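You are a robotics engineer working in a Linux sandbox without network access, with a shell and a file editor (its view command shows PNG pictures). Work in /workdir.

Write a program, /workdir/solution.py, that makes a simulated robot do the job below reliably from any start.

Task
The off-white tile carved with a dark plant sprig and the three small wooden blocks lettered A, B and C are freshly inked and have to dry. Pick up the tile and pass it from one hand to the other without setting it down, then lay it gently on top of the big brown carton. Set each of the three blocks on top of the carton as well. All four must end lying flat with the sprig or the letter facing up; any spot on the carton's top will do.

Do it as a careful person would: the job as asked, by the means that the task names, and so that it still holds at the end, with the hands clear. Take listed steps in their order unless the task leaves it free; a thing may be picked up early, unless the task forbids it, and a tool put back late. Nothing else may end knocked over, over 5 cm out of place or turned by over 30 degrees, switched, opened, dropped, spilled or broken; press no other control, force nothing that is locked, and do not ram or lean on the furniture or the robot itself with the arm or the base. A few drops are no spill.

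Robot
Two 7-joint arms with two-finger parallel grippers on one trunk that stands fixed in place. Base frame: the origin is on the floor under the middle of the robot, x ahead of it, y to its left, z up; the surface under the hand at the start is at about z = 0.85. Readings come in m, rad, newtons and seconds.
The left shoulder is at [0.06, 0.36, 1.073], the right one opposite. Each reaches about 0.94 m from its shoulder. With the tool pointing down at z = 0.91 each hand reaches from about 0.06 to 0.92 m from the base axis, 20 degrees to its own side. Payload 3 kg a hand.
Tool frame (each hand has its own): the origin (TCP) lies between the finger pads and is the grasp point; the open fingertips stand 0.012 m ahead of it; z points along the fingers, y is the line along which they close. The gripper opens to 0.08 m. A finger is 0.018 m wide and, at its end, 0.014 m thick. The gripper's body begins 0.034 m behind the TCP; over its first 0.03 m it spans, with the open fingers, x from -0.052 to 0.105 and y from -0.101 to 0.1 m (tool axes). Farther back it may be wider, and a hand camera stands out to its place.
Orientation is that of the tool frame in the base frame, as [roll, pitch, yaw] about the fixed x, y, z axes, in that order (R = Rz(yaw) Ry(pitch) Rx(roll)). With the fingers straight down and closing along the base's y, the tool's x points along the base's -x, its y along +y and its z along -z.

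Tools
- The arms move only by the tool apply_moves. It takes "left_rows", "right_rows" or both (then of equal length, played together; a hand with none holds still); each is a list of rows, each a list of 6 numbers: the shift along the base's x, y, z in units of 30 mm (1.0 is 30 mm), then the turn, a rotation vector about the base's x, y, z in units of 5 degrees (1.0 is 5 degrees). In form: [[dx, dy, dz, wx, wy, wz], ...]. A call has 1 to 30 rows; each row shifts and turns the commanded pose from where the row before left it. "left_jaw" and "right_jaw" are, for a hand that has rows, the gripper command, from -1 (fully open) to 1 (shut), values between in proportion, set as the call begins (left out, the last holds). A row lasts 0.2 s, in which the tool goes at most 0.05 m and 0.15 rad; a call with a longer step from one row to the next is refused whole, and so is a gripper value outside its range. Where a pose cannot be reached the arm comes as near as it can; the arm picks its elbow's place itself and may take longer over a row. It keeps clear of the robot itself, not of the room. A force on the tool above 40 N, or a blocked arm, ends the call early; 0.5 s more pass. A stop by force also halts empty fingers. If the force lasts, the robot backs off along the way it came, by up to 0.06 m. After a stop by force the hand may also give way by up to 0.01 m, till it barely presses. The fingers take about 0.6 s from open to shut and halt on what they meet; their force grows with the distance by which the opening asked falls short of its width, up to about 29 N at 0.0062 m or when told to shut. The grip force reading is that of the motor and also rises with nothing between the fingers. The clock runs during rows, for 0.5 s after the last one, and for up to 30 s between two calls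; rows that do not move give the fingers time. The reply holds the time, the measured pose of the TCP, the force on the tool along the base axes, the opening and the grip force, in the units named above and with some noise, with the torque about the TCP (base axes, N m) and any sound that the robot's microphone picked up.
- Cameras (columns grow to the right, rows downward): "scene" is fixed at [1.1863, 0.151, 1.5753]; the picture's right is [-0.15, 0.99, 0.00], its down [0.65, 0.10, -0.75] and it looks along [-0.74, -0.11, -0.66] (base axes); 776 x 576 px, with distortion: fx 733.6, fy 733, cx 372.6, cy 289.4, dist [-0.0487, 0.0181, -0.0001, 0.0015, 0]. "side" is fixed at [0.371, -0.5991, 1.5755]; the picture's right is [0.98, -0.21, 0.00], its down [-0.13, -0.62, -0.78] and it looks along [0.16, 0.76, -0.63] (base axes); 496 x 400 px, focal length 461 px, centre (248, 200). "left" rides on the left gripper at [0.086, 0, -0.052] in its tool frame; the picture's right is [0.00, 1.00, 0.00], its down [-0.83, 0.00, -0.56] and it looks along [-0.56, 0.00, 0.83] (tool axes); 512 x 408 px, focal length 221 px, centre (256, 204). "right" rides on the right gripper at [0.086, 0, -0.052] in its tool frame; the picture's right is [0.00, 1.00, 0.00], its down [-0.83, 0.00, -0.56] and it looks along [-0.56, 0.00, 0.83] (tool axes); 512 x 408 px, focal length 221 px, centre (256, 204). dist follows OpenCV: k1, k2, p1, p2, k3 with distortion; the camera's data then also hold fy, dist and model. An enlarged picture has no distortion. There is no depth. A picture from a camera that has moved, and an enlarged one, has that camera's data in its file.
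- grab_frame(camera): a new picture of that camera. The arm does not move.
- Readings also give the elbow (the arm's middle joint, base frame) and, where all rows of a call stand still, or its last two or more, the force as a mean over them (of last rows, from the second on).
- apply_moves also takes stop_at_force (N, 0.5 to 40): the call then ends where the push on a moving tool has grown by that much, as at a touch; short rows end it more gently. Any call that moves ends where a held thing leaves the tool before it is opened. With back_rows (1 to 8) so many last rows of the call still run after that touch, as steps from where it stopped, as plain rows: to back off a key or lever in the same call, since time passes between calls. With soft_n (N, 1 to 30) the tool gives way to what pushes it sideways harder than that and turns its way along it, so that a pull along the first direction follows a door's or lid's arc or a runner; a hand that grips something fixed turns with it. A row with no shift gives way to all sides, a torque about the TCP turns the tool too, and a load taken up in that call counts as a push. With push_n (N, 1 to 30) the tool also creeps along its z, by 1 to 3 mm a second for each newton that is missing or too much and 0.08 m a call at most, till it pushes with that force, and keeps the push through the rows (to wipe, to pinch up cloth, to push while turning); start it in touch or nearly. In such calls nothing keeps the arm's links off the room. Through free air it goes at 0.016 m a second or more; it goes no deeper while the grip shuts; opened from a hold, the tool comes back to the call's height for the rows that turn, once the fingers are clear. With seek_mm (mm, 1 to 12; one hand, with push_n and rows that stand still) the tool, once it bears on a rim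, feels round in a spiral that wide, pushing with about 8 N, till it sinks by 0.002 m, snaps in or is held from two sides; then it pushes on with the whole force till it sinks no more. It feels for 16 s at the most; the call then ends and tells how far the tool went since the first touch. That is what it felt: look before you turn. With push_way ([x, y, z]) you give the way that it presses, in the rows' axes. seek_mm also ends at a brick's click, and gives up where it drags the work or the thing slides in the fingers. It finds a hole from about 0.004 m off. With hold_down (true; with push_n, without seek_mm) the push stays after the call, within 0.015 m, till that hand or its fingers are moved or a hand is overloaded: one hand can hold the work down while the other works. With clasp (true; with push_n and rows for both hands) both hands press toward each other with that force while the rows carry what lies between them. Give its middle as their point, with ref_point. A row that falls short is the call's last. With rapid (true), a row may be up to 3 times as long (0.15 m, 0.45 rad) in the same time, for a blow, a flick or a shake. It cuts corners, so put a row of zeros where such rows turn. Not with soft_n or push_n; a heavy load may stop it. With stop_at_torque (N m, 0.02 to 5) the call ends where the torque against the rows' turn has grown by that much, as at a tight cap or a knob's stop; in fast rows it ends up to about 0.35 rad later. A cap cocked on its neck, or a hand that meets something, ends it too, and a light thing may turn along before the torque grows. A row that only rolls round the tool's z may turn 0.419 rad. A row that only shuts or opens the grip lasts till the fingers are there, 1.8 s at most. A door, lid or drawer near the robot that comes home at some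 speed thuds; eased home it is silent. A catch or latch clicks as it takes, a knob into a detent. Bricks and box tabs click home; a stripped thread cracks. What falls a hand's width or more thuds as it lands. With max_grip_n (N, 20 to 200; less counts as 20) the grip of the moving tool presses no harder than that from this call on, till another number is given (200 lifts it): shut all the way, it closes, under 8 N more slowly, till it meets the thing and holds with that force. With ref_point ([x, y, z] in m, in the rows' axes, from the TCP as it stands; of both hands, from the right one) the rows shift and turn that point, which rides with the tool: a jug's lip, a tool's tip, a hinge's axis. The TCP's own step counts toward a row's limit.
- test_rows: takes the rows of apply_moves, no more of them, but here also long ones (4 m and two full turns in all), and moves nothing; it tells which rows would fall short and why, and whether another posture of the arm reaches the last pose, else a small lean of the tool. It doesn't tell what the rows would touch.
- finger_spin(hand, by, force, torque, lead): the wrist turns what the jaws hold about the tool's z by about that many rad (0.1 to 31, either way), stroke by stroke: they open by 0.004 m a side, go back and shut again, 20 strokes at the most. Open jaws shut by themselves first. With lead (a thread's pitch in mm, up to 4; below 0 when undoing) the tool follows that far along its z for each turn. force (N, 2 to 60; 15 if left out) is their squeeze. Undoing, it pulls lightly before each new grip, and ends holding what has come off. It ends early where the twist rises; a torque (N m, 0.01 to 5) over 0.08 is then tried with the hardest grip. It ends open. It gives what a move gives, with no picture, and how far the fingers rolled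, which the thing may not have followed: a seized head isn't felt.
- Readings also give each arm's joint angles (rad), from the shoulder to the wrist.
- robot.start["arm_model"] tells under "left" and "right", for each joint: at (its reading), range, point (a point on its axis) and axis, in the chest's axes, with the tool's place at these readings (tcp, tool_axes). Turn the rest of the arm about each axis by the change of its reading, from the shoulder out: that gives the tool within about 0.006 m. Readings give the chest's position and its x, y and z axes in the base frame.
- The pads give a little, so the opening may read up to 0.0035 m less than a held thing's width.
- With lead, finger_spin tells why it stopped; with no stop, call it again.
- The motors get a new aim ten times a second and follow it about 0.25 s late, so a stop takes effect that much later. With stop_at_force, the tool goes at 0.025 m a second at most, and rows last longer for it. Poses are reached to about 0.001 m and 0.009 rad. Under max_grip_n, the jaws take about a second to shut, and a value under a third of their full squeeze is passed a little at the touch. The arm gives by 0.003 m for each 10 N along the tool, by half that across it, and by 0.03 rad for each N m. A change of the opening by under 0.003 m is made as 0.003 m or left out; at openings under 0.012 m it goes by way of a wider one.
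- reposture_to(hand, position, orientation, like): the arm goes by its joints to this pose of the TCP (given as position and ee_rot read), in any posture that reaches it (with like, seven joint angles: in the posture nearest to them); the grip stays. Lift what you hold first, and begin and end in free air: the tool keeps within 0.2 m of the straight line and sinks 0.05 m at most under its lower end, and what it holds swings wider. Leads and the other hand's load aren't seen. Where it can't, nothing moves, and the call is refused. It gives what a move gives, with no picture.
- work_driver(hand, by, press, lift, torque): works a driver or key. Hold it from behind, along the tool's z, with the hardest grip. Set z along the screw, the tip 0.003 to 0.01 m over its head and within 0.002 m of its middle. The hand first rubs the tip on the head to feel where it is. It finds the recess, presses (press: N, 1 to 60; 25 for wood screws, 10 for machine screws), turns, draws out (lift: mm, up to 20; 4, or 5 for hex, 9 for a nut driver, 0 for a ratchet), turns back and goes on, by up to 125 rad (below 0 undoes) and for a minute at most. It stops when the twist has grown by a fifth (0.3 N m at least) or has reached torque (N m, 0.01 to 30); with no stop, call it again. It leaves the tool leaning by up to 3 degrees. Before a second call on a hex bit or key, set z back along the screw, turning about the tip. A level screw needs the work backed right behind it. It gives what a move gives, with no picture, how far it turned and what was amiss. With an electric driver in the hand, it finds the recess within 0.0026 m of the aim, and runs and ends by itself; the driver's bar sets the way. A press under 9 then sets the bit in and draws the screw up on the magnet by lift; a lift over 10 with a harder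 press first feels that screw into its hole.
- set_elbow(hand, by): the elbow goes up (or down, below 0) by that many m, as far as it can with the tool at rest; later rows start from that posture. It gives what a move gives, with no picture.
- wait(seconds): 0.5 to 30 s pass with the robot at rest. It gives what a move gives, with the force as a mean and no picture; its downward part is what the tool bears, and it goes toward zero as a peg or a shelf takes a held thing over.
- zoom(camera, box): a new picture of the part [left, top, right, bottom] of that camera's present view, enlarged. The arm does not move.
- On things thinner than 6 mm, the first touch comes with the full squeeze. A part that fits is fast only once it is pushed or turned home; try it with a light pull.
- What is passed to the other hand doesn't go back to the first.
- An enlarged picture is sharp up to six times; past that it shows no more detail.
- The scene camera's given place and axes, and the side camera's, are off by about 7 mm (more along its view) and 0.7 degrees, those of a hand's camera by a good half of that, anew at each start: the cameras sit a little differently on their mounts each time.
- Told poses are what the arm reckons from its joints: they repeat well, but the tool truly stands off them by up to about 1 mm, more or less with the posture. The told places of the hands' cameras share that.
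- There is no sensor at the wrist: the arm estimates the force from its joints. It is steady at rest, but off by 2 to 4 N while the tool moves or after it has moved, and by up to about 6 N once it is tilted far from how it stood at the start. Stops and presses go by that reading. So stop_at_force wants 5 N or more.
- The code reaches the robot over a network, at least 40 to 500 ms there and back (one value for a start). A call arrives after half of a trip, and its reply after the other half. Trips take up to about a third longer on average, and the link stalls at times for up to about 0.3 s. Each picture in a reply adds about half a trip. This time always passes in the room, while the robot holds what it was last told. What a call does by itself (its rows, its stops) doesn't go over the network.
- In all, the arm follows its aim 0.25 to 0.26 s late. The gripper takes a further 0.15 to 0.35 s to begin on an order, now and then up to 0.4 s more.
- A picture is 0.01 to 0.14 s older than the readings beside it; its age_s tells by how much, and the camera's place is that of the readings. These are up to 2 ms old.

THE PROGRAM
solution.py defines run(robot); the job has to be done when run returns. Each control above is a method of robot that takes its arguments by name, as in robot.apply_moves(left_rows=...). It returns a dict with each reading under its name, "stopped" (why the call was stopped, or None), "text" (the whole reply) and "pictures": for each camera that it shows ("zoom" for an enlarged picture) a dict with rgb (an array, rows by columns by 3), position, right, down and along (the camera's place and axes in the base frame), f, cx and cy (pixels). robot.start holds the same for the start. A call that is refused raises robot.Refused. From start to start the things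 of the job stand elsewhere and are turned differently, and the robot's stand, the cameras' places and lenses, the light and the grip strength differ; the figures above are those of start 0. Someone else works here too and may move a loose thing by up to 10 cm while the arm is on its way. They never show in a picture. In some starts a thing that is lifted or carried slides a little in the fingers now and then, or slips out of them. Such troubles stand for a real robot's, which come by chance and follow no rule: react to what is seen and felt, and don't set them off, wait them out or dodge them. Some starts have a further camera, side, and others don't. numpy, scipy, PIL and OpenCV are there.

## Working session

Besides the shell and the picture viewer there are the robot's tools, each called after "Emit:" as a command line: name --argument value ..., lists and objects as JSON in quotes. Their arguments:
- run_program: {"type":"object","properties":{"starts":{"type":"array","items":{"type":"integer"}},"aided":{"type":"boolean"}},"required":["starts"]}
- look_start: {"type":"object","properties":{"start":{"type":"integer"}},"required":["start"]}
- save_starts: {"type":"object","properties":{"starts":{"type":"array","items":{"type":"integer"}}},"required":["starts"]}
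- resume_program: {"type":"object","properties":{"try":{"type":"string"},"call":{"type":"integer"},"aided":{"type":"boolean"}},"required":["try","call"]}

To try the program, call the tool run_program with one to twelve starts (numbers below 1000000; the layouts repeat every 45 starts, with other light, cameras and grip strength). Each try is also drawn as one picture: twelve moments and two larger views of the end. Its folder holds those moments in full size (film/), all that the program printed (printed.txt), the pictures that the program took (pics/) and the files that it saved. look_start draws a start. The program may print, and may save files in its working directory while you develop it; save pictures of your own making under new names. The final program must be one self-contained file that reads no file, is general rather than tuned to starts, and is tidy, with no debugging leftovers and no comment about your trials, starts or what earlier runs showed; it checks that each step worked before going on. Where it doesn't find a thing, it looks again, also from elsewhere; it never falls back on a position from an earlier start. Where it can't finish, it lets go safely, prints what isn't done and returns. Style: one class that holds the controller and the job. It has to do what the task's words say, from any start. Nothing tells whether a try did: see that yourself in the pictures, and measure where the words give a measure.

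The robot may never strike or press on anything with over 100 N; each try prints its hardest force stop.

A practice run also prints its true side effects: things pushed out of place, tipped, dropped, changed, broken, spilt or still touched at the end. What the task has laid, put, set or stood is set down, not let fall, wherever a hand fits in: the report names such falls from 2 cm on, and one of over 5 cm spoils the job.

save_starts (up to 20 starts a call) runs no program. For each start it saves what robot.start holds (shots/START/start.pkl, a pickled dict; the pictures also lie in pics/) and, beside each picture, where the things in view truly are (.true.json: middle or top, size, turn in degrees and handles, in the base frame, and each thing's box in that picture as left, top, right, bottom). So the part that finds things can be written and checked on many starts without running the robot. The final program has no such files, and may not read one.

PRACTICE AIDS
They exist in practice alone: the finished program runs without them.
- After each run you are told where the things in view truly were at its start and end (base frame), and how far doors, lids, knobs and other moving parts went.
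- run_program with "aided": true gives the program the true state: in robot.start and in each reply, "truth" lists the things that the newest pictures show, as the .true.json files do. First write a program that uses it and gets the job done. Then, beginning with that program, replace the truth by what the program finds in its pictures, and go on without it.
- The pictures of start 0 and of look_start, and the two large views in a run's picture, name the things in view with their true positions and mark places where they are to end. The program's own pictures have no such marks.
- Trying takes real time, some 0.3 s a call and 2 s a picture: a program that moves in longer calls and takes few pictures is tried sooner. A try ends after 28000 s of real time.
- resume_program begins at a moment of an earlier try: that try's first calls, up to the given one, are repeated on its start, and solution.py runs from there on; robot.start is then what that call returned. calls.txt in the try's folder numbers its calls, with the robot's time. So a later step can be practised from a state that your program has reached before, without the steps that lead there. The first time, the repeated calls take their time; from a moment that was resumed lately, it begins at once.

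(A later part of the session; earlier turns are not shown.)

```bash
cd /workdir; sed -n 900,1380p dev/job.py
```

```text
    def tops(self, name):
        """The flat things that an item might lie on, by name."""
        return {under: upright(self.things[under]) for under in ("table", "carton", "book", "tile")
                if under in self.things and under != name}

    def search(self, views):
        """Look for the prints of the missing items on every top."""
        for name in self.missing():
            best = LIKENESS[name]
            for under, box in self.tops(name).items():
                middle = place(top(box)) + [0, 0, SIZES[name][2]]
                for view in views:
                    if best < LIKENESS[name] + 0.07:
                        found, likeness = find_print(view, name, middle, norm(box.size[:2]) / 2)
                        if likeness > best and self.ground(place(found.pose), name) == under:
                            best, self.things[name] = likeness, found

    def search_plain(self, views, examined):
        """Look for the bare wood of missing items that lie on another face, and examine such places."""
        table, carton = self.things["table"], self.things["carton"]
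        for name in self.missing():
            for under, box in self.tops(name).items():
                spots = place(top(box) @ frame(*spots_on(box, 0.004, 0.003)))
                warm = np.array([np.where(hidden(spots + [0, 0, 0.002], place(view.pose), carton), np.nan,
                                          warmth(sample(view, spots[None]))[0, :, 0]) for view in views])
                free = np.min([gap(spots, other, 2) for other in self.clutter(under, ())
                               if other.size[2] > 0.01], 0) > 0.008
                if box.size[2] == table.size[2]:
                    free &= np.ma.median(np.ma.masked_invalid(warm - np.nanmedian(warm)), 0).filled(0) > 0.08
                free &= cdist(spots, examined).min(1) > 0.03
                if name not in self.things and free.any():
                    shape, fit = find_plain(views, name, spots[free], carton)
                    if fit > OUTLINE_FIT:
                        examined.append(place(top(shape)) - [0, 0, shape.size[2]])
                        self.examine(name, examined[-1])

    def examine(self, name, spot):
        """Find out from close by whether a missing item lies at a spot, and on which face."""
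        views = self.look_round(spot + [0, 0, 0.015], 0.2, 3)
        self.search(views[:2])
        if name in self.things or not views:
            return
        spots = lattice(spot, 0.024, 0.003).reshape(-1, 3)
        shape, fit = find_plain(views, name, spots, self.things["carton"])
        taken = any(gap(place(shape.pose), box) < 0 for box in self.things.values())
        if fit > OUTLINE_FIT and not taken:
            alike = [other for other in self.missing() if SIZES[other][0] == SIZES[name][0]]
            name, box, _ = best_of((other, box, letter_evidence(views, other, box) + 0.01 * (other == name))
                                   for other in alike for box in ways_to_lie(shape, other))
            self.things[name] = box
            print(f"{name} doesn't lie with its print up")

    def missing(self):
        return [name for name in ITEMS if name not in self.things]

    def gauge(self, table):
        """Take over a table, with its near edge measured from close by."""
        self.things["table"] = table
        self.keep_out = Box(table.pose @ frame(0, table.size[1] / 2 + 0.35, 0.5), np.array([0.66, 0.2, 2.0]))
        edge = top(table) @ frame(-table.size[0] / 2, 0.1)
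        view = self.look_at("left", place(edge @ frame(0.05)), 0.25)
        self.things["table"] = Box(fit_edge(view, edge) @ inv(edge) @ table.pose, table.size)

    def survey(self):
        """Find the furniture and the items afresh."""
        views = {hand: [] for hand in OTHER}
        self.rest(*OTHER)
        for hand, lookouts in LOOKOUTS.items():
            for lookout in lookouts:
                self.travel(hand, with_lens_at(*lookout)[None])
                views[hand].append(self.snap(hand))
            self.rest(hand)
        every = views["left"] + views["right"]
        carton, fit = find_box(views["right"], SIZES["carton"], np.array([0.72, -0.15, CARTON_TOP]), 0.3, 0.006, colour)
        if fit < 0.25:
            raise RuntimeError("the carton isn't to be seen")
        self.things["carton"] = carton
        middle = np.array([0.65, 0, TABLE_TOP])
        book, fit = find_box(every, SIZES["book"], middle + [0, 0, SIZES["book"][2]], 0.35, 0.008, redness)
        if fit > 0.3:
            self.things["book"] = book
        bears = [place(self.things[name].pose) for name in ("carton", "book") if name in self.things]
        if "table" not in self.things:
            self.gauge(find_box(every, SIZES["table"], middle, 0.15, 0.01, warmth, bears)[0])
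        table = self.things["table"]
        self.things = {name: box for name, box in self.things.items() if name not in ITEMS}
        self.search(every)
        examined = [np.zeros(3)]
        self.search_plain(every, examined)
        for point in (*place(top(table) @ frame(*spots_on(table, 0.3, 0.15))), place(top(carton))):
            if self.missing() and gap(point + [0, 0, 0.04], carton) > 0.03:
                more = self.look_round(point, 0.33, 2)
                self.search(more)
                if more:
                    self.search_plain(more, examined)
        if not self.sheets and "tile" in self.things:
            self.sheets = find_sheets(every, table, self.things["tile"])

    def approach(self, hand, name, route, steps, opening, watcher):
        """Go up to an item, look at it once more, and fit the steps to it; None if it has moved."""
        planned = self.things[name].pose
        self.move(hand, route, opening=opening)
        near = [other for other in ITEMS if other != name and self.support(other) == "table"]
        if name not in self.notice(self.snap(watcher), [name, *near]):
            before, self.missed[name] = self.missed.get(name), planned
            if before is None or span(before, planned, 0.06) > 0.012:
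                raise RuntimeError(f"{name} doesn't show where it was")
        if span(planned, self.things[name].pose, 0.06) > 0.01:
            print(f"{name} has moved")
            return None
        return self.things[name].pose @ inv(planned) @ steps

    # ------------------------------------------------------------ the tile

    def pinch_options(self, tiles, room, skews):
        """For each pose of the tile on the table, the right hand's best plan to pinch it."""
        way, skew = choices(np.arange(0, 360, 5), skews)
        grips = pinches(tiles, way, skew)
        ready, drawn_in = grips @ frame(z=-0.045), grips @ frame(z=0.03)
        steps = sequence(frame(z=0.15) @ ready, ready, grips, frame(z=0.03) @ grips, frame(z=0.05) @ drawn_in,
                         frame(z=0.15) @ drawn_in)
        tips = gap(apply(grips, TIPS), self.things["table"], 2).min(-1)
        behind = apply(inv(grips) @ tiles[:, None], place(rim(SIZES["tile"], 0.1)))[..., 2].min(-1)
        extra = 0.012 * np.abs(way % 180 - 90) + 0.02 * np.abs(skew) + 100 * np.maximum(0.012 - tips, 0)
        extra[(tips < room) | (behind < -0.027)] = np.inf
        plans = self.options("right", steps.reshape(-1, *steps.shape[2:]), PINCH_OPENING, extra.ravel(),
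                             touch="tile", room=0.002, rival=self.resting["left"])
        return [cheapest(plans[i:i + len(way)]) for i in range(0, len(plans), len(way))]

    def push_tracks(self, tile):
        """Ways over the table (start, via, end) that leave the tile ready to be pinched, and costs."""
        table = self.things["table"]
        inside, along = choices((0.015, 0.02, 0.026), np.arange(-0.1, 0.21, 0.02))
        spots = place(top(table) @ frame(inside - table.size[0] / 2, along, tile.size[2] / 2))
        ends = frame(*spots.T, heading(tile.pose))
        free = footprint_gaps(ends, tile.size, self.clutter("table", ITEMS)).min(1) > 0.008
        ends, inside = ends[free], inside[free]
        for skews in ([0], [-20, 20]):
            worth = [plan.cost for plan in self.pinch_options(ends, 0.008, skews)] + 60 * (0.026 - inside)
            if np.isfinite(worth).any():
                break
        vias = place(top(table) @ frame(*spots_on(table, 0.03, 0.04), tile.size[2] / 2))
        vias = vias[np.abs(norm(vias - place(tile.pose), axis=1) - 0.12) < 0.1]
        end, via = choices(np.flatnonzero(np.isfinite(worth)), np.arange(len(vias) + 1))
        vias = frame(*np.vstack([place(tile.pose), vias]).T, heading(tile.pose))
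        tracks = sequence(tile.pose, vias[via], ends[end])
        return tracks, worth[end] + 4 * norm(np.diff(place(tracks), axis=1), axis=2).sum(1) + 2 * (via > 0)

    def push_gaps(self, tracks, boxes):
        """For each track and box, by how much the tile and the pushing fingers stay clear of the box."""
        size, tall = SIZES["tile"], np.array([box.size[2] > 0.01 for box in boxes])
        wanted = np.minimum(0.008, footprint_gaps(tracks[0, 0], size, boxes) - 0.002)
        gaps = []
        for start, goal in zip(tracks.swapaxes(0, 1), tracks.swapaxes(0, 1)[1:]):
            tools, opening = pushers(start, goal)
            fingers = tools[:, None] @ frame(-0.006, (opening[:, None] / 2 + 0.007) * [1, -1])
            counts = tall & (span(start, goal) > 0.001)[:, None]
            for poses in (start, *between(start, goal, 10)):
                gaps.append(footprint_gaps(poses, size, boxes) - wanted)
                to_fingers = [gap(place(poses[:, None] @ fingers), box, 2).min(1) for box in boxes]
                gaps.append(np.where(counts, np.transpose(to_fingers) - 0.02, 1))
        return np.min(gaps, 0)

    def push_tile(self):
        """Clear the tile's best way to the table's edge, or push it along one leg of that way."""
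        tile = upright(self.things["tile"])
        blocks = {name: self.things.pop(name) for name in BLOCKS if self.support(name) in ("table", "tile")}
        try:
            tracks, cost = self.push_tracks(tile)
        finally:
            self.things.update(blocks)
        if not len(tracks):
            raise RuntimeError("no place at the table's edge to pinch the tile")
        gaps = self.push_gaps(tracks, [*map(upright, blocks.values()), *self.clutter("table", ITEMS)])
        blocked = gaps[:, :len(blocks)] < 0
        cost = cost + 0.5 * np.exp(-gaps.clip(0) / 0.01).sum(1) + 8 * blocked.sum(1)
        cost[gaps[:, len(blocks):].min(1) < 0] = np.inf
        best = np.argsort(cost)[:30]
        if blocked[best[0]].any():
            lane = [Box(poses[0], tile.size + [0.04, 0.04, 0]) for leg in (0, 1)
                    for poses in between(tracks[best[:1], leg], tracks[best[:1], leg + 1], 6)]
            return self.pick_block([name for name, hit in zip(blocks, blocked[best[0]]) if hit], lane)
        best = best[~blocked[best].any(1)]
        start, via, end = tracks[best].swapaxes(0, 1)
        self.push(tile.pose, np.where((span(start, via) > 0.001)[:, None, None], via, end), cost[best])

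    def push(self, start, goals, cost):
        """Push the tile by its rim, with two fingers, to the best of some goals."""
        goal, facing, lean = choices(np.arange(len(goals)), (0, 180), (0, 1))
        tools, opening = pushers(start, goals[goal])
        leaning = frame(-0.0036 * lean, 0, 0.0014 * lean, pitch=-20 * lean) @ frame(yaw=facing) @ DOWN
        behind, touching = (tools @ frame(-way) @ leaning for way in (0.011, 0))
        steps = sequence(frame(z=HOVER) @ start @ behind, start @ behind, start @ touching,
                         goals[goal] @ touching, goals[goal] @ behind, frame(z=HOVER) @ goals[goal] @ behind)
        terms = dict(touch="tile", room=0.001)
        plans = {hand: cheapest(self.options(hand, steps, opening, cost[goal] + 0.5 * (facing == 0) + 1.5 * lean,
                                             rival=self.resting[OTHER[hand]], **terms)) for hand in OTHER}
        hand = "left" if plans["left"].cost < plans["right"].cost + 1 else "right"
        choice = plans[hand].choice
        self.rest(OTHER[hand])
        plan = self.plan(hand, steps[[choice]], opening[choice], cost[goal[choice]], **terms)
        steps = self.approach(hand, "tile", plan.route, plan.steps, opening[choice], hand)
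        if steps is None:
            return
        self.move(hand, [frame(z=0.02) @ steps[1]], 0.02)
        self.feel(hand, *steps[1:3], plan.steps[3])
        self.things["tile"] = Box(plan.steps[3] @ inv(steps[2]) @ self.things["tile"].pose, SIZES["tile"])
        self.move(hand, plan.steps[4:], 0.02)
        if not self.notice(self.snap(hand), ["tile"]):
            self.locate(hand, "tile")

    def pick_tile(self):
        """Pinch the tile with the right hand if it overhangs enough, or else push it there."""
        plan, = self.pinch_options(upright(self.things["tile"]).pose[None], 0.005, (0, -20, 20))
        if np.isinf(plan.cost):
            return self.push_tile()
        self.rest("left")
        plan = self.plan("right", plan.steps[None], PINCH_OPENING, touch="tile", room=0.002)
        steps = self.approach("right", "tile", [*plan.route, plan.steps[1]], plan.steps, PINCH_OPENING, "left")
        if steps is None:
            return
        self.feel("right", steps[2])
        self.grip("right", "tile", 0.012, 0.012)
        self.move("right", steps[3:])

    def taking_steps(self, giver):
        """The left hand's ways to take the tile by an end from the right hand's pose, and their costs."""
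        end, skew = choices((90, -90), (-40, -28, -15, 0, 15, 28, 40))
        grips = pinches(giver @ self.loads["right"][1], end + skew)
        apart = norm(place(grips) - place(giver), axis=-1) > 0.055
        return sequence(grips @ frame(z=-0.06), grips), np.where(apart, 0.03 * np.abs(skew), np.inf)

    def plan_giving(self):
        """Plan where the right hand offers the tile, rolled over on the way if its print is down."""
        hold = self.loads["right"][1]
        givers = frame(*choices((0.32, 0.38, 0.44), (-0.04, 0.03, 0.1), (1.05, 1.12), (-15, 0, 15, 30))) @ LEVEL
        rolled = (LEVEL @ hold)[2, 2] < 0
        roll = [-180 * rolled] if faces_up(self.things["tile"]) else [0, -90, -180]
        steps = givers[:, None] @ frame(yaw=roll)
        beyond = np.maximum(gap(place(steps[:, -1] @ hold), self.things["table"], 2) + 0.1, 0)
        givings = [plan for plan in self.options("right", steps, 0.012, 10 * beyond) if np.isfinite(plan.cost)]
        best, least = None, np.inf
        for giving in sorted(givings, key=lambda plan: plan.cost):
            if giving.cost + 2 < least:
                steps, extra = self.taking_steps(giving.steps[-1])
                taking = cheapest(self.options("left", steps, PINCH_OPENING, extra, touch="tile", rival=giving.joints))
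                if giving.cost + taking.cost < least:
                    best, least = giving, giving.cost + taking.cost
        if best is None:
            raise RuntimeError("no place to pass the tile")
        return best

    def hand_over(self):
        """Bring the tile over the table, where the left hand takes it from the right."""
        giving = self.plan_giving()
        self.move("right", [*giving.route, *giving.steps[1:]])
        self.locate("left", "tile")
        steps, extra = self.taking_steps(self.aims["right"])
        plan = self.plan("left", steps, PINCH_OPENING, extra, touch="tile")
        self.move("left", plan.route, opening=PINCH_OPENING)
        self.feel("left", plan.steps[1])
        self.grip("left", "tile", 0.012, 0.012)
        self.release("right", PINCH_OPENING)
        self.back_off("right")
        self.command("left", [[0] * 6])

    def plan_laying(self, hand, support):
        """Plan to lay the held tile over the edge of a top, with the lower finger just outside."""
        box, hold = self.things[support], self.loads[hand][1]
        edges = box.pose @ rim(box.size, 0.025, 0.05)
        edge, skew = choices(np.arange(len(edges)), (-35, -25, -15, 0, 15, 25, 35))
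        tools = frame(z=SIZES["tile"][2] / 2, yaw=skew) @ LEVEL @ inv(frame(*place(hold)))
        inset = -apply(tools, TIPS)[..., 0].max(1) - 0.009
        tools = edges[edge] @ frame(inset) @ tools
        free = footprint_gaps(tools @ hold, SIZES["tile"], self.clutter(support, ["tile"])).min(1) > 0.02
        inside = -gap(place(tools @ hold), box, 2)
        extra = np.where(free & (inside > 0.012), 0.02 * np.abs(skew) + 100 * np.maximum(0.025 - inside, 0), np.inf)
        steps = sequence(frame(z=0.04) @ tools, tools, tools @ frame(z=-0.04))
        far = norm(place(tools) - self.models[hand]["point"][1], axis=1)
        return self.plan(hand, steps, PINCH_OPENING, extra + 10 * far, room=0.003)

    def lay_down(self, hand, plan):
        self.move(hand, plan.route)
        self.touch_down(hand, plan.steps[1], 0.008)
        self.release(hand, PINCH_OPENING)
        self.move(hand, plan.steps[2:], 0.01)

    def lay_tile(self):
        """Lay the tile on the carton with the left hand, while the right hand's camera watches."""
        self.look_at_carton("right")
        self.move("left", self.plan_laying("left", "carton").route)
        if not self.notice(self.check_carton(self.snap("right")), ["tile"]):
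            self.locate("right", "tile")
        self.lay_down("left", self.plan_laying("left", "carton"))
        self.settle("tile", "carton")
        self.placed.add("tile")
        if not self.notice(self.snap("right"), ["tile"]):
            self.locate("right", "tile")

    def settle(self, name, support):
        """Note that an item now lies flat on a top."""
        x, y, _ = place(self.things[name].pose)
        z = place(top(self.things[support]))[2] + SIZES[name][2] / 2
        self.things[name] = Box(frame(x, y, z, heading(self.things[name].pose)), SIZES[name])

    def push_tile_in(self):
        """Push the tile until all of it lies on the carton."""
        tile, carton = upright(self.things["tile"]), self.things["carton"]
        yaw, way = choices(np.arange(0, 360, 15), np.arange(0.01, 0.13, 0.005))
        goals = tile.pose @ frame(yaw=yaw) @ frame(way, yaw=-yaw)
        margin = -gap(apply(goals, place(rim(tile.size, 0.03))), carton, 2).max(1)
        free = footprint_gaps(goals, tile.size, self.clutter("carton", ["tile"])).min(1) > 0.005
        cost = np.where(free & (margin > 0.004), 150 * np.maximum(0.016 - margin, 0) + 20 * way, np.inf)
        best = np.argsort(cost)[:40]
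        self.push(tile.pose, goals[best], cost[best])

    # ------------------------------------------------------------ the blocks

    def plan_setting(self, hand, name, hold, opening, lane, **terms):
        """The best plan to set a block on the carton or, given a lane to keep free, on the table."""
        support = "carton" if lane is None else "table"
        box = self.things[support]
        spots = place(top(box) @ frame(*spots_on(box, 0.03 if lane is None else 0.04, 0.045)))
        free = np.min([gap(spots, other, 2) for other in self.clutter(support, [name]) + (lane or [])], 0)
        reach = cdist(spots, [model["point"][1] for model in self.models.values()])
        reach = reach[:, list(self.models).index(hand)] if lane is None else reach.max(1)
        price = (np.where(free > 0.037, 60 * np.maximum(0.06 - free, 0), np.inf) + 3 * reach
                 + 30 * np.maximum(0.065 + gap(spots, box, 2), 0))
        nearest = np.argsort(np.where(np.isfinite(price), reach, np.inf))[:4]
        tools, tipping, facing = settings(hold, SIZES[name])
        costs = setting_costs(hold, SIZES[name])
        if lane is None:
            costs[(tipping > 3) | (facing < 1)] = np.inf
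        leans = np.flatnonzero(costs <= costs.min() + 1.2)
        spot, yaw, lean = choices(np.union1d(np.argsort(price)[:8], nearest), np.arange(0, 360, 30), leans)
        tools = frame(*spots[spot].T, yaw) @ tools[lean]
        return cheapest(self.options(hand, sequence(frame(z=0.045) @ tools, tools), opening, price[spot] + costs[lean],
                                     touch=name, load=(name, hold), **terms))

    def grasp_options(self, hand, name, skews):
        """For each lean of the hand, its best plan to grip a block by two sides, with the jaws' opening."""
        block, shape = self.things[name], upright(self.things[name])
        lean, yaw, skew = choices(LEANS[:4] if faces_up(block) else LEANS, (0, 90, 180, -90), skews)
        aside = 0.012 * np.sin(np.radians(lean))
        square, grips = (shape.pose @ frame(yaw=turn) @ frame(aside, 0, 0.006, 0, lean) @ DOWN
                         for turn in (yaw, yaw + skew))
        opening = np.where(skew, 0.08, np.where(yaw % 180, *shape.size[:2]) + 0.022)
        extra = (0.03 * np.abs(lean) + 0.05 * np.abs(skew) + 4 * norm(place(grips) - self.models[hand]["point"][1], axis=1)
                 + [setting_costs(hold, block.size).min() for hold in inv(square) @ block.pose])
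        plans = self.options(hand, sequence(frame(z=HOVER) @ grips, grips, frame(z=HOVER) @ grips), opening,
                             extra, touch=name, rival=self.resting[OTHER[hand]])
        best = [cheapest([plans[i] for i in np.flatnonzero(lean == value)]) for value in np.unique(lean)]
        return [Grasp(hand, name, plan, opening[plan.choice], inv(square[plan.choice]) @ block.pose)
                for plan in best if np.isfinite(plan.cost)]

    def pick_block(self, names, lane=None):
        """Move a block to the carton, or else over the table: to turn it, into reach, or out of a lane."""
        for skews in ([0], [-40, -20, 20, 40]):
            grasps = [grasp for name in names for hand in OTHER for grasp in self.grasp_options(hand, name, skews)]
            for keep_free in ([None, []] if lane is None else [lane]):
                for grasp in sorted(grasps, key=lambda grasp: grasp.plan.cost):
                    setting = self.plan_setting(grasp.hand, grasp.name, grasp.hold, grasp.opening, keep_free,
                                                joints=grasp.plan.joints, rival=self.resting[OTHER[grasp.hand]])
                    if setting.cost < (9 if keep_free is None else np.inf):
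                        return self.move_block(grasp, keep_free)
        raise RuntimeError(f"no way to move {' or '.join(names)}")

    def move_block(self, grasp, lane):
        hand, name, plan, opening, hold = grasp
        self.rest(OTHER[hand])
        plan = self.plan(hand, plan.steps[None], opening, touch=name)
        steps = self.approach(hand, name, plan.route, plan.steps, opening, hand)
        if steps is None:
            return
        self.move(hand, [frame(z=0.035) @ steps[1]], 0.02)
        self.feel(hand, steps[1])
        self.grip(hand, name, np.abs(hold[1, :3]) @ SIZES[name], opening - 0.022)
        self.loads[hand] = name, hold
        self.move(hand, steps[2:])
        self.set_block(hand, lane)

    def set_block(self, hand, lane):
        name, hold = self.loads[hand]
        opening = self.opening(hand) + 0.022
        plan = self.plan_setting(hand, name, hold, opening, lane)
        if np.isinf(plan.cost) and lane is None:
            return self.set_block(hand, [])
        if np.isinf(plan.cost):
            raise RuntimeError(f"no place to set {name} down")
        self.move(hand, plan.route)
        self.touch_down(hand, plan.steps[1], 0.015)
        self.release(hand, opening)
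        upturned = not faces_up(self.things[name])
        self.settle(name, "carton" if lane is None else "table")
        if lane is None:
            self.placed.add(name)
        self.move(hand, plan.steps[:1], 0.02)
        if upturned or not self.notice(self.snap(hand), [name]):
            self.examine(name, place(self.things.pop(name).pose) - [0, 0, SIZES[name][2] / 2])

    # ------------------------------------------------------------ the job

    def undone(self):
        return [name for name in ITEMS if name not in self.placed or self.support(name) != "carton"
                or not faces_up(self.things[name]) or self.margin(name) < 0]

    def inspect(self):
        """Look over the carton with both hands clear of it."""
        self.rest("left")
        seen = self.notice(self.look_at_carton("right"), ITEMS)
        for name in ITEMS:
            if name not in seen:
                views = self.look_round(place(self.things[name].pose), 0.24, 2)
                if not any(self.notice(view, [name]) for view in views):
                    raise RuntimeError(f"{name} isn't where it should be")

    def step(self):
        """Do what is next, and tell whether anything is left to do."""
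        carrying = {name: hand for hand, (name, _) in self.loads.items()}
        blocks = [name for name in self.undone() if name in BLOCKS and name in self.things]
        if carrying.get("tile") == "right":
            self.hand_over()
        elif "tile" in carrying:
            self.lay_tile()
        elif carrying:
            self.set_block(*carrying.values(), [] if self.support("tile") == "table" else None)
        elif self.support("tile") == "table":
            self.pick_tile()
        elif self.support("tile") == "carton" and self.margin("tile") < 0:
            self.push_tile_in()
        elif blocks:
            self.pick_block(blocks)
        elif self.missing():
            raise RuntimeError(f"{' and '.join(self.missing())} can't be found")
        else:
            self.inspect()
            return bool(self.undone())
        return True

    def let_go(self, hand):
        """Put what a hand still holds back on the table, and bring the hand to rest."""
        if hand in self.loads and self.loads[hand][0] == "tile":
            self.lay_down(hand, self.plan_laying(hand, "table"))
        elif hand in self.loads:
            self.set_block(hand, [])
        self.rest(hand)

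    def work(self):
        troubles, handled, stale = 0, 0, True
        for _ in range(60):
            try:
                if handled < troubles:
                    handled = troubles
                    for hand in OTHER:
                        if place(self.tool(hand))[2] < CARTON_TOP + 0.04:
                            self.back_off(hand)
                if stale and not self.loads:
                    self.survey()
                    stale = False
                if not self.step():
                    break
            except (RuntimeError, self.robot.Refused) as trouble:
                print(f"Trouble: {trouble}")
                troubles, stale = troubles + 1, True
                if troubles == PATIENCE:
                    break
        for hand in OTHER:
            try:
                self.let_go(hand)
            except (RuntimeError, self.robot.Refused) as trouble:
                print(f"Trouble: {trouble}")
        undone = self.undone() if "carton" in self.things else ITEMS
        print(f"Not on the carton as asked: {', '.join(undone)}" if undone else "All four lie on the carton.")


def run(robot):
    Job(robot).work()
```

```bash
cd /workdir; cat dev/mk.sh; cat dev/tail.py; cat dev/mock.py; cat dev/x2.py; cat dev/t20.py; cat dev/d1.py; cat dev/t13.py
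```

```text
cat /workdir/dev/job.py /workdir/dev/tail.py > /workdir/solution.py


# ---- DEBUG TAIL
_print = print
def _log(*a):
    with open('debug.txt', 'a') as f:
        _print(*a, file=f)
def _wrap(name):
    inner = getattr(Job, name)
    def outer(self, *a, **k):
        _log(f"[{self.readings['time']:.0f}] {name} {[x for x in a if isinstance(x, (str, float))]}")
        return inner(self, *a, **k)
    setattr(Job, name, outer)
for _n in "survey push_tile pick_tile hand_over lay_tile push_tile_in move_block set_block inspect locate examine push".split():
    _wrap(_n)
def _fmt(p):
    return f"({p[0,3]:.4f},{p[1,3]:.4f},{p[2,3]:.4f},{heading(p):.1f})"
_cmd = Job.command
def _command(self, hand, rows, opening=None, **o):
    try:
        return _cmd(self, hand, rows, opening, **o)
    finally:
        r = self.readings
        if r["stopped"] or o or (opening is not None and len(rows) == 1):
            _log(f"    {hand} {o} open={opening} -> w={self.opening(hand):.4f} at {np.round(r[hand+'_position'],4)} F={np.round(r[hand+'_ft_force'],1)} stop={(r['stopped'] or '')[:70]}")
Job.command = _command
_notice = Job.notice
def _n2(self, view, names):
    old = {n: self.things[n].pose for n in names}
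    seen = _notice(self, view, names)
    _log("    notice " + "; ".join(f"{n} " + (f"{_fmt(self.things[n].pose)} d={1000*span(old[n], self.things[n].pose, 0.06):.0f} L={fit_print(view, n, self.things[n])[1]:.2f}" if n in seen else "unseen") for n in names))
    return seen
Job.notice = _n2
_survey = Job.survey
def _s2(self):
    _survey(self)
    _log("    " + "; ".join(f"{n} {_fmt(b.pose)}" for n, b in self.things.items()))
Job.survey = _s2
_cc = Job.check_carton
def _c2(self, view):
    v = _cc(self, view)
    _log("    carton " + _fmt(self.things["carton"].pose))
    return v
Job.check_carton = _c2
def print(*a):
    _print(*[str(x)[:70] for x in a]); _log("!!", *a)

import pickle as _pickle
_snap = Job.snap
_truth = {}
class _Spy:
    def __init__(self, robot): self._r = robot; self.start = robot.start; self.Refused = robot.Refused; self.n = 0
    def __getattr__(self, k):
        f = getattr(self._r, k)
        def g(**a):
            r = f(**a); self.n += 1
            if k == "grab_frame":
                for t in r.get("truth") or []:
                    if t["name"] in ("lino block", "type block") and (t.get("tilt") or 0) > 3:
                        _log("    TRUE tilted", t["name"], t["centre"], t["yaw"], t.get("tilt"))
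            if k == "apply_moves" and "left the" in (r["stopped"] or ""):
                h = "left" if "left_rows" in a else "right"
                _log("    SLIP", self.n, h, np.round(r[h + "_position"], 3), np.round(r[h + "_ee_rot"], 2), r["stopped"][:20], "of", len(a[h + "_rows"]), np.round(a[h + "_rows"][min(int(r["stopped"].split()[3]), len(a[h + "_rows"])) - 1], 2))
            return r
        return g
_step = Job.step
def _step2(self):
    _pickle.dump({k: v for k, v in self.__dict__.items() if k not in ("robot", "readings")} | {"things": {k: tuple(v) for k, v in self.things.items()}, "trunk": [tuple(b) for b in self.trunk], "keep_out": tuple(self.keep_out), "sheets": [tuple(b) for b in self.sheets]}, open(f"state_{self.robot.n}.pkl", "wb"))
    _log(f"  (call {self.robot.n})")
    return _step(self)
Job.step = _step2
def run(robot):
    Job(_Spy(robot)).work()
import sys,time,os
os.environ['OMP_NUM_THREADS']='1'; os.environ['OPENBLAS_NUM_THREADS']='1'
import numpy as np
from common import load
import types,collections
src=open('/workdir/dev/job.py').read()
src=src.replace("            fine &= (slack > ","            WHY(hand,legs,leg,fine,slack,least<=limit,names,angles,model)\n            fine &= (slack > ")
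job=types.ModuleType('job'); sys.modules['job']=job; exec(compile(src,'job.py','exec'),job.__dict__)
from job import *
why=collections.deque(maxlen=int(os.environ.get("N",14)))
def WHY(hand,legs,leg,fine,slack,hit,names,q,model):
    names=list(names)+['arm']; c=collections.Counter()
    for i in range(len(slack)):
        if slack[i]<=0.05 or not fine[i]: c['q%d'%(1+np.argmin(np.abs(q[i][:,None]-model['range']).min(1)-0.365*(np.arange(7)==3)))]+=1
        elif hit[i].any(): b,k=np.argwhere(hit[i])[0]; c[f'{names[k]}{k if names[k]=="fixed" else ""}:{b}']+=1
        else: c['ok']+=1
    why.append(f'{hand} {leg}/{legs} {dict(c)}')
job.WHY=WHY
np.set_printoptions(precision=3,suppress=True,linewidth=200)
class Refused(Exception): pass
class Fake:
    Refused=Refused
    def __init__(s,d): s.start=d; s.r={k:v for k,v in d.items() if k!='pictures'}; s.t=0; s.slack=9; s.calls=0
    def apply_moves(s,**k):
        s.calls+=1
        for h in OTHER:
            if h+'_rows' not in k: continue
            m=s.J.models[h]; q=np.array([s.r[h+'_joint angles']],float)
            if h not in s.aim: s.aim[h]=s.J.tool(h)
            a=s.aim[h].copy()
            assert len(k[h+'_rows'])<=30
            for row in k[h+'_rows']:
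                row=np.array(row,float); assert norm(row[:3])*0.03<=0.05 and norm(row[3:])*np.radians(5)<=0.15
                a[:3,3]+=row[:3]*0.03; a[:3,:3]=Rotation.from_rotvec(row[3:]*np.radians(5)).as_matrix()@a[:3,:3]
                q,e=solve(m,q,a[None]); s.t+=0.2
                s.slack=min(s.slack,np.abs(q[0][:,None]-m['range']).min())
            s.t+=0.8
            T=chain(m,q)[0][0]; s.aim[h]=T if e[0]>0.002 else a
            s.r=dict(s.r); s.r[h+'_joint angles']=q[0]; s.r[h+'_position']=place(T); s.r[h+'_ee_rot']=Rotation.from_matrix(T[:3,:3]).as_euler('xyz')
            if h+'_jaw' in k: s.r[h+'_grip_width']=max((1-k[h+'_jaw'])*0.04,s.inside.get(h,0))
        s.r['stopped']=None
        return s.r
TAB={17:(0.72,-0.088,-45),21:(0.72,-0.088,-45),27:(0.72,-0.088,-45),29:(0.72,-0.018,-45)}
def truth(s):
    d,T=load(s); g=lambda n:[t for t in T if t['name']==n]
    B=lambda t,n: Box(frame(*t['centre'],t['yaw']),SIZES[n])
    th={'carton':B(g('stock carton')[0],'carton'),'tile':B(g('lino block')[0],'tile')}
    for n,t in zip(BLOCKS,g('type block')): th[n]=B(t,n)
    if s in TAB: x,y,a=TAB[s]
    else:
        a=0
        if g('edition book'): c=g('edition book')[0]['centre']; x,y=c[0]+0.22,c[1]+0.18
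        else: x,y=0.62,0
    tb=th['table']=Box(frame(x,y,0.425,a),SIZES['table'])
    th['book']=Box(tb.pose@frame(-0.22,-0.18,0.434),SIZES['book'])
    return d,th,[Box(tb.pose@frame(-0.01,-0.16,0.425),np.array([0.16,0.195,0.005]))]
class M(Job):
    def survey(s):
        for hand, lookouts in LOOKOUTS.items():
            s.rest(OTHER[hand])
            for lookout in lookouts: s.travel(hand, with_lens_at(*lookout)[None])
            s.rest(hand)
        if not s.things: s.things=dict(s.th); s.sheets=s.sh
        table=s.things['table']
        s.keep_out = Box(table.pose @ frame(0, table.size[1] / 2 + 0.35, 0.5), np.array([0.66, 0.2, 2.0]))
    def snap(s,h): s.robot.t+=0.5; return View(None,s.tool(h)@frame(*LENS),0,0)
    def notice(s,v,names): return list(names)
    def gauge(s,t): pass
    def release(s,h,o):
        s.robot.inside[h]=0; s.last=s.things[s.loads[h][0]]; super().release(h,o)
    def examine(s,n,spot):
        u=upright(s.last); flat=frame(*spot[:2],TABLE_TOP+u.size[2]/2,heading(u.pose)); s.things[n]=Box(flat@inv(u.pose)@s.last.pose,SIZES[n]); s.log.append(f'f{s.things[n].pose[2,2]:.0f}/{np.degrees(np.arccos(min(1,u.pose[2,2]))):.0f}')
        s.look_round(spot+[0,0,0.015],0.2,3)
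    def check_carton(s,v): return v
    def touch_down(s,h,goal,early): s.move(h,[goal],0.01)
    def grip(s,h,n,w,w2): s.robot.inside[h]=w; super().grip(h,n,w,w2); s.log.append(f'{h[0]}:{n}'+(f'({heading(s.aims[h]@inv(LEVEL)):.0f})' if n=='tile' else ''))
    def push_tile_in(s):
        if len(s.log)>22: raise RuntimeError('loop')
        super().push_tile_in(); s.log.append(f'in{s.margin("tile")*1000:.0f}')
    def approach(s,h,n,*a):
        if n=='tile' and a[-1]==h: s.log.append(h[0].upper())
        return super().approach(h,n,*a)
    def lay_down(s,h,p): super().lay_down(h,p); s.log.append(f'lay({heading(s.aims[h]@inv(LEVEL)):.0f},{-s.margin("tile")*1000:.0f})')
    def push_tile(s):
        a=s.things['tile'].pose; s.log.append('P')
        if len(s.log)>22: raise RuntimeError('loop')
        super().push_tile(); b=s.things['tile'].pose; s.J_tr.append(b)
        if norm(place(a)-place(b))>1e-4: s.log[-1]=f'P{1000*norm(place(a)-place(b)):.0f}/{-1000*gap(place(b),s.things["table"],2):.0f}'
    def set_block(s,h,lane):
        if len(s.log)>22: raise RuntimeError('loop')
        super().set_block(h,lane); s.log.append('>c' if lane is None else '>t')
job.find_mount=lambda *a: np.zeros(3)
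def one(s,verbose=False):
    d,th,sh=truth(s); rb=Fake(d); rb.aim={}; rb.inside={}; J=M(rb); rb.J=J; J.th=th; J.sh=sh; J.log=[]; J.J_tr=[]
    out=[]; job.print=(lambda *a: out.append(' '.join(map(str,a))))
    t0=time.time()
    if verbose:
        J.survey()
        while True:
            t1=time.time()
            try: more=J.step()
            except RuntimeError as e: print(e,J.log,J.joints('left'),J.joints('right')); print('\n'.join(why)); break
            if verbose>1: print(J.log[-3:],round(time.time()-t1,1),round(rb.t),J.joints('left'),J.joints('right'))
            if not more: break
    else: J.work()
    return f'{s} cpu {time.time()-t0:.0f} sim {rb.t:.0f} calls {rb.calls} slack {rb.slack:.2f} '+' '.join(J.log)+' | '+'; '.join(dict.fromkeys(o[:60] for o in out))
if __name__=='__main__':
    if sys.argv[1]=='v': [print(one(int(a),1)) for a in sys.argv[2:]]
    else:
        from multiprocessing import Pool
        L=range(45) if sys.argv[1]=='all' else list(map(int,sys.argv[1:]))
        with Pool(2) as p:
            for r in p.imap(one,L): print(r,flush=True)


def run(robot):
    import pickle
    rng = np.random.default_rng(int(abs(robot.start["right_position"][1]) * 1e6))
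    spy = _Spy(robot); J = Job(spy)
    shots = []
    truth = {}
    snap = J.snap
    grab = robot.grab_frame
    class R2(_Spy):
        def grab_frame(self, **a):
            r = grab(**a); truth["now"] = r["truth"]; return r
    J.robot = R2(robot)
    def snap2(h):
        v = snap(h); shots.append(dict(tag=tag, hand=h, rgb=v.rgb.astype(np.float16), pose=v.pose, focal=v.focal, centre=v.centre, truth=truth["now"])); return v
    J.snap = snap2
    tag = "first"; J.survey(); tag = "other"
    try:
        for _ in range(4):
            if not J.loads: J.pick_tile()
        goal = frame(0.42, 0.08, 1.0, 10) @ LEVEL
        J.move("right", [frame(0.3, 0.03, 1.03, 0) @ LEVEL, goal])
        print("q", J.joints("right"))
        way = -1 if J.joints("right")[6] > -0.6 else 1
        roll = 140
        J.follow("right", [goal @ frame(yaw=way * roll / 2), goal @ frame(yaw=way * roll)], 0.03)
        print("q", J.joints("right"))
        J.release("right", 0.08); J.back_off("right"); J.things.pop("tile")
        J.follow("right", [frame(z=0.1) @ J.aims["right"] @ frame(yaw=-way * roll)], 0.03)
    except RuntimeError as e:
        print(e)
    J.rest("right")
    for name in BLOCKS:
        try:
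            J.notice(J.look_at("left", place(top(J.things[name])), 0.25), [name])
            plan, opening = min(J.grasp_options("left", name), key=lambda p: p[0].cost)
            J.move("left", plan.route, opening=opening); J.move("left", plan.steps[1:2], 0.02)
            J.grip("left", name, opening - 0.022)
            J.move("left", plan.steps[2:])
            up = frame(z=rng.uniform(0.05, 0.1)) @ J.aims["left"]
            J.follow("left", [up @ frame(pitch=rng.choice([-1, 1]) * rng.uniform(35, 55))], 0.03)
            J.release("left", 0.08); J.things.pop(name)
        except RuntimeError as e:
            print(e); J.things.pop(name, None)
    J.rest("left")
    tag = "survey"
    for hand, lookouts in LOOKOUTS.items():
        for lookout in lookouts:
            J.travel(hand, with_lens_at(*lookout)[None]); J.snap(hand)
    seen = {}
    for s in shots[-5:]:
        for t in s["truth"]:
            if t["name"] in ("type block", "lino block"): seen[tuple(t["centre"])] = t
    for i, (c, t) in enumerate(seen.items()):
        print(t["name"][:4], c, t["yaw"], t.get("tilt"))
        tried = []; tag = f"close{i}"
        for _ in range(3):
            try:
                if c[2] > 0.8: tried.append(place(J.look_at("left", np.array(c), 0.22, tried).pose))
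            except RuntimeError as e:
                print(e)
    pickle.dump(dict(shots=[s for s in shots if s["tag"] != "other"], items=list(seen.values()), things={k: tuple(v) for k, v in J.things.items()}), open("data.pkl", "wb"))
from mock import *
def setup(s):
    d,th,sh=truth(s); rb=Fake(d); rb.aim={}; rb.inside={}; J=M(rb); rb.J=J; J.th=th; J.sh=sh; J.log=[]; J.J_tr=[]; J.survey(); return J
if __name__=='__main__':
  for s in (1,12,17):
    J=setup(s)
    for n in ITEMS: J.things.pop(n)
    tb=J.things['table']; print(s,place(tb.pose))
    ys=np.arange(-0.1,0.31,0.04); hs=np.arange(-40,61,10)
    for roll in (0,180):
        y,h=choices(ys,hs)
        grips=top(tb)@frame(-0.33-0.024,y,0.006,h)@LEVEL@frame(yaw=roll)
        ready=grips@frame(z=-0.045)
        steps=sequence(frame(z=0.15)@ready,ready,grips,frame(z=0.15)@grips)
        P=J.options('right',steps,PINCH_OPENING,0.0,detours=0,touch='tile',room=0.002,ahead=True)
        C=np.array([p.cost for p in P]).reshape(len(ys),-1)
        print('roll',roll,'   ',' '.join(f'{a:4d}' for a in hs))
        for yy,r in zip(ys,C):
            if np.isfinite(r).any(): print(f'{yy:6.2f}     ',' '.join(f'{c:4.1f}' if np.isfinite(c) else '   .' for c in r))
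import pickle,numpy as np,cv2
from job import *
def data(s):
    d=pickle.load(open(f'/workdir/runs/017_start{s}/data.pkl','rb'))
    for x in d['shots']: x['view']=View(x['rgb'].astype(np.float32),x['pose'],x['focal'],x['centre'])
    d['things']={k:Box(*v) for k,v in d['things'].items()}
    return d
if __name__=='__main__':
    rows=[]
    for s in (95,100,101,66):
        d=data(s)
        for i,t in enumerate(d['items']):
            V=[x['view'] for x in d['shots'] if x['tag']==f'close{i}']
            if t['tilt'] and V:
                row=[]
                for v in V:
                    c=pixels(v,np.array(t['centre'])); r=110 if 'lino' in t['name'] else 55
                    row.append(cv2.resize(cv2.getRectSubPix(np.nan_to_num(v.rgb).astype(np.uint8),(2*r,2*r),tuple(map(float,c))),(260,260),interpolation=cv2.INTER_CUBIC))
                while len(row)<3: row.append(row[0]*0)
                rows.append(np.hstack(row)); print(s,i,t['name'],t['centre'],t['yaw'],t['tilt'])
    if len(rows)%2: rows.append(rows[0]*0)
    cv2.imwrite('o.png',np.vstack([np.hstack(rows[i:i+2]) for i in range(0,len(rows),2)])[...,::-1])
import json,cv2,numpy as np,sys
from common import load
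import job
from job import *
class R: pass
def views(run,s):
    d,_=load(s%45); r=R(); r.start=d
    J=Job(r)
    def get(n):
        j=json.load(open(f'{run}/pics/{n}.json')); j['rgb']=cv2.imread(f'{run}/pics/{n}.png')[...,::-1]
        h=n.split('_')[1]
        C=np.transpose([j[a] for a in ('right','down','along')]); Ct=np.transpose([[0,1,0],[-0.83,0,-0.56],[-0.56,0,0.83]])
        pose=frame(*(j['position']+C@Ct.T@J.mounts[h])); pose[:3,:3]=C
        return View(j['rgb'].astype(np.float32),pose,j['f'],np.array([j['cx'],j['cy']]))
    return get
if __name__=='__main__':
  get=views('/workdir/runs/007_start0',0)
  for n,m in [('003_right',(0.42,0.078,0.862)),('006_right',(0.42,0.078,0.862)),('008_left',(0.42,0.078,0.862)),('013_left',(0.42,0.078,0.862)),('016_left',(0.42,0.078,0.862)),('041_left',(0.314,0.035,0.862)),('046_left',(0.314,0.035,0.862)),('054_left',(0.37,0.03,1.126)),('056_left',(0.37,0.03,1.126)),('059_left',(0.37,0.03,1.126))]:
    v=get(n); b,l=find_print(v,'tile',np.array(m),0.12)
    b2,l2=find_print(v,'tile',np.array([0.62,0.2,0.862]),0.1)
    b3,l3=find_print(v,'tile',np.array([0.7,-0.13,1.062]),0.1)
    b4,l4=find_print(v,'tile',np.array([0.4,-0.16,0.862]),0.08)
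    print(n,np.round(place(b.pose),4),round(heading(b.pose),1),round(l,2),'false',round(l2,2),round(l3,2),round(l4,2))
```

```bash
cd /workdir; sh dev/mk.sh; python -c "import solution"
```

```text
(no output)
```

Emit:
run_program --starts '[136,109,157,107]'

```text
start 136: the program ran to its end; ended at 293 s after 122 calls; force stops 0; side effects: none; picture: runs/019_start136/film.png
truly, at the start (base frame, m): lino block middle [0.358, 0.237, 0.856], turned -173.0 degrees; stock carton middle [0.78, -0.166, 0.95], turned -94.0 degrees; type block middle [0.596, 0.009, 0.862], turned -96.0 degrees; type block middle [0.503, -0.021, 0.862], turned 86.0 degrees; type block middle [0.484, 0.089, 0.862], turned 72.0 degrees; etching paper middle [0.61, -0.16, 0.85], its own corners [[0.535, -0.255, 0.85], [0.685, -0.255, 0.85], [0.685, -0.065, 0.85], [0.535, -0.065, 0.85]], 100% lying open
truly, at the end (base frame, m): lino block middle [0.709, -0.134, 1.056], turned -168.0 degrees; stock carton middle [0.78, -0.166, 0.95], turned -93.0 degrees; type block middle [0.844, -0.155, 1.062], turned 0.0 degrees; type block middle [0.775, -0.241, 1.062], turned 90.0 degrees; type block middle [0.711, -0.237, 1.062], turned 60.0 degrees
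truly, parts that move: paper table etching paper drawer slides from 0 (shut) to 381 (open) mm: 0 at the start, 0 to 0 on the way, 0 at the end; paper table blotters drawer slides from 0 (shut) to 381 (open) mm: 0 at the start, 0 to 0 on the way, 0 at the end; easel ledge slides from 0 (shut) to 400 (open) mm: -0 at the start, -0 to -0 on the way, -0 at the end; paper table white mounts drawer slides from 0 (shut) to 381 (open) mm: 0 at the start, 0 to 0 on the way, 0 at the end
Trouble: the right hand didn't arrive: stopped in row 5 (right hand): 
All four lie on the carton.

start 109: the program ran to its end; ended at 227 s after 95 calls; force stops 0; side effects: none; picture: runs/019_start109/film.png
truly, at the start (base frame, m): lino block middle [0.559, 0.108, 0.856], turned 104.0 degrees; stock carton middle [0.87, -0.171, 0.95], turned 73.0 degrees; type block middle [0.678, 0.045, 0.862], turned -153.0 degrees; type block middle [0.632, -0.023, 0.862], turned 83.0 degrees; type block middle [0.621, 0.251, 0.862], turned -66.0 degrees; edition book middle [0.45, -0.18, 0.859], turned 0.0 degrees; etching paper middle [0.47, -0.16, 0.85], its own corners [[0.395, -0.255, 0.85], [0.545, -0.255, 0.85], [0.545, -0.065, 0.85], [0.395, -0.065, 0.85]], 100% lying open
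truly, at the end (base frame, m): lino block middle [0.814, -0.061, 1.056], turned 159.0 degrees; stock carton middle [0.87, -0.172, 0.95], turned 74.0 degrees; type block middle [0.678, 0.045, 0.862], turned -153.0 degrees; type block middle [0.632, -0.023, 0.862], turned 83.0 degrees; type block middle [0.621, 0.251, 0.862], turned -66.0 degrees
truly, parts that move: paper table etching paper drawer slides from 0 (shut) to 381 (open) mm: 0 at the start, 0 to 0 on the way, 0 at the end; paper table blotters drawer slides from 0 (shut) to 381 (open) mm: 0 at the start, 0 to 0 on the way, 0 at the end; paper table white mounts drawer slides from 0 (shut) to 381 (open) mm: 0 at the start, 0 to 0 on the way, 0 at the end; paper table cream mounts drawer slides from 0 (shut) to 381 (open) mm: 0 at the start, 0 to 0 on the way, 0 at the end
Trouble: no safe way for the right hand
Trouble: no safe way for the right hand
Trouble: no safe way for the right hand
Trouble: no safe way for the right hand
Not on the carton as asked: tile, A, B, C

start 157: the program ran to its end; ended at 354 s after 152 calls; force stops 0; side effects: none; picture: runs/019_start157/film.png
truly, at the start (base frame, m): lino block middle [0.366, 0.256, 0.856], turned 34.0 degrees; stock carton middle [0.831, -0.123, 0.95], turned -10.0 degrees; type block middle [0.448, 0.108, 0.862], turned 144.0 degrees; type block middle [0.62, 0.316, 0.862], turned -26.0 degrees; type block middle [0.55, 0.258, 0.862], turned -85.0 degrees; etching paper middle [0.61, -0.11, 0.85], its own corners [[0.535, -0.205, 0.85], [0.685, -0.205, 0.85], [0.685, -0.015, 0.85], [0.535, -0.015, 0.85]], 100% lying open; edition book middle [0.4, -0.13, 0.859], turned 0.0 degrees; etching paper middle [0.42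, -0.11, 0.85], its own corners [[0.345, -0.205, 0.85], [0.495, -0.205, 0.85], [0.495, -0.015, 0.85], [0.345, -0.015, 0.85]], 100% lying open
truly, at the end (base frame, m): lino block middle [0.802, -0.073, 1.056], turned 19.0 degrees; stock carton middle [0.831, -0.123, 0.95], turned -10.0 degrees; type block middle [0.739, -0.206, 1.062], turned 120.0 degrees; type block middle [0.889, -0.23, 1.062], turned 60.0 degrees; type block middle [0.835, -0.189, 1.062], turned -120.0 degrees
truly, parts that move: paper table etching paper drawer slides from 0 (shut) to 381 (open) mm: 0 at the start, 0 to 0 on the way, 0 at the end; paper table blotters drawer slides from 0 (shut) to 381 (open) mm: 0 at the start, 0 to 0 on the way, 0 at the end; easel ledge slides from 0 (shut) to 400 (open) mm: -0 at the start, -0 to -0 on the way, -0 at the end
Trouble: the right hand didn't arrive: out of reach
Trouble: the right hand didn't arrive: out of reach
All four lie on the carton.

start 107: the program ran to its end; ended at 144 s after 67 calls; force stops 0; side effects: none; picture: runs/019_start107/film.png
truly, at the start (base frame, m): lino block middle [0.58, 0.177, 0.856], turned -47.0 degrees; stock carton middle [0.706, -0.298, 0.95], turned 141.0 degrees; type block middle [0.706, -0.039, 0.862], turned -168.0 degrees; type block middle [0.77, 0.219, 0.862], turned 105.0 degrees; type block middle [0.711, 0.151, 0.862], turned -41.0 degrees; etching paper middle [0.601, -0.191, 0.85], its own corners [[0.481, -0.205, 0.85], [0.587, -0.311, 0.85], [0.721, -0.176, 0.85], [0.615, -0.07, 0.85]], 100% lying open; etching paper middle [0.467, -0.056, 0.85], its own corners [[0.347, -0.071, 0.85], [0.453, -0.177, 0.85], [0.587, -0.042, 0.85], [0.481, 0.064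, 0.85]], 100% lying open; edition book middle [0.438, -0.056, 0.859], turned -45.0 degrees
truly, at the end (base frame, m): lino block middle [0.724, -0.238, 1.056], turned 26.0 degrees; stock carton middle [0.706, -0.298, 0.95], turned 141.0 degrees; type block middle [0.706, -0.039, 0.862], turned -168.0 degrees; type block middle [0.77, 0.219, 0.862], turned 105.0 degrees; type block middle [0.609, -0.298, 1.062], turned -119.0 degrees; etching paper middle [0.601, -0.191, 0.85], its own corners [[0.481, -0.205, 0.85], [0.587, -0.311, 0.85], [0.721, -0.177, 0.85], [0.615, -0.07, 0.85]], 100% lying open; etching paper middle [0.467, -0.056, 0.85], its own corners [[0.347, -0.071, 0.85], [0.453, -0.177, 0.85], [0.587, -0.042, 0.85], [0.481, 0.064, 0.85]], 100% lying open; edition book middle [0.438, -0.056, 0.859], turned -45.0 degrees; paper table etching paper drawer middle [0.687, -0.119, 0.753], slid to 0.0 (shut 0.0, open 0.381)
truly, parts that move: paper table etching paper drawer slides from 0 (shut) to 381 (open) mm: 0 at the start, 0 to 0 on the way, 0 at the end; paper table blotters drawer slides from 0 (shut) to 381 (open) mm: 0 at the start, 0 to 0 on the way, 0 at the end; paper table white mounts drawer slides from 0 (shut) to 381 (open) mm: 0 at the start, 0 to 0 on the way, 0 at the end
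Trouble: no safe way for the left hand
Trouble: no safe way for the left hand
Trouble: no safe way for the left hand
Trouble: no safe way for the left hand
Trouble: no safe way for the left hand
Not on the carton as asked: A, B
```

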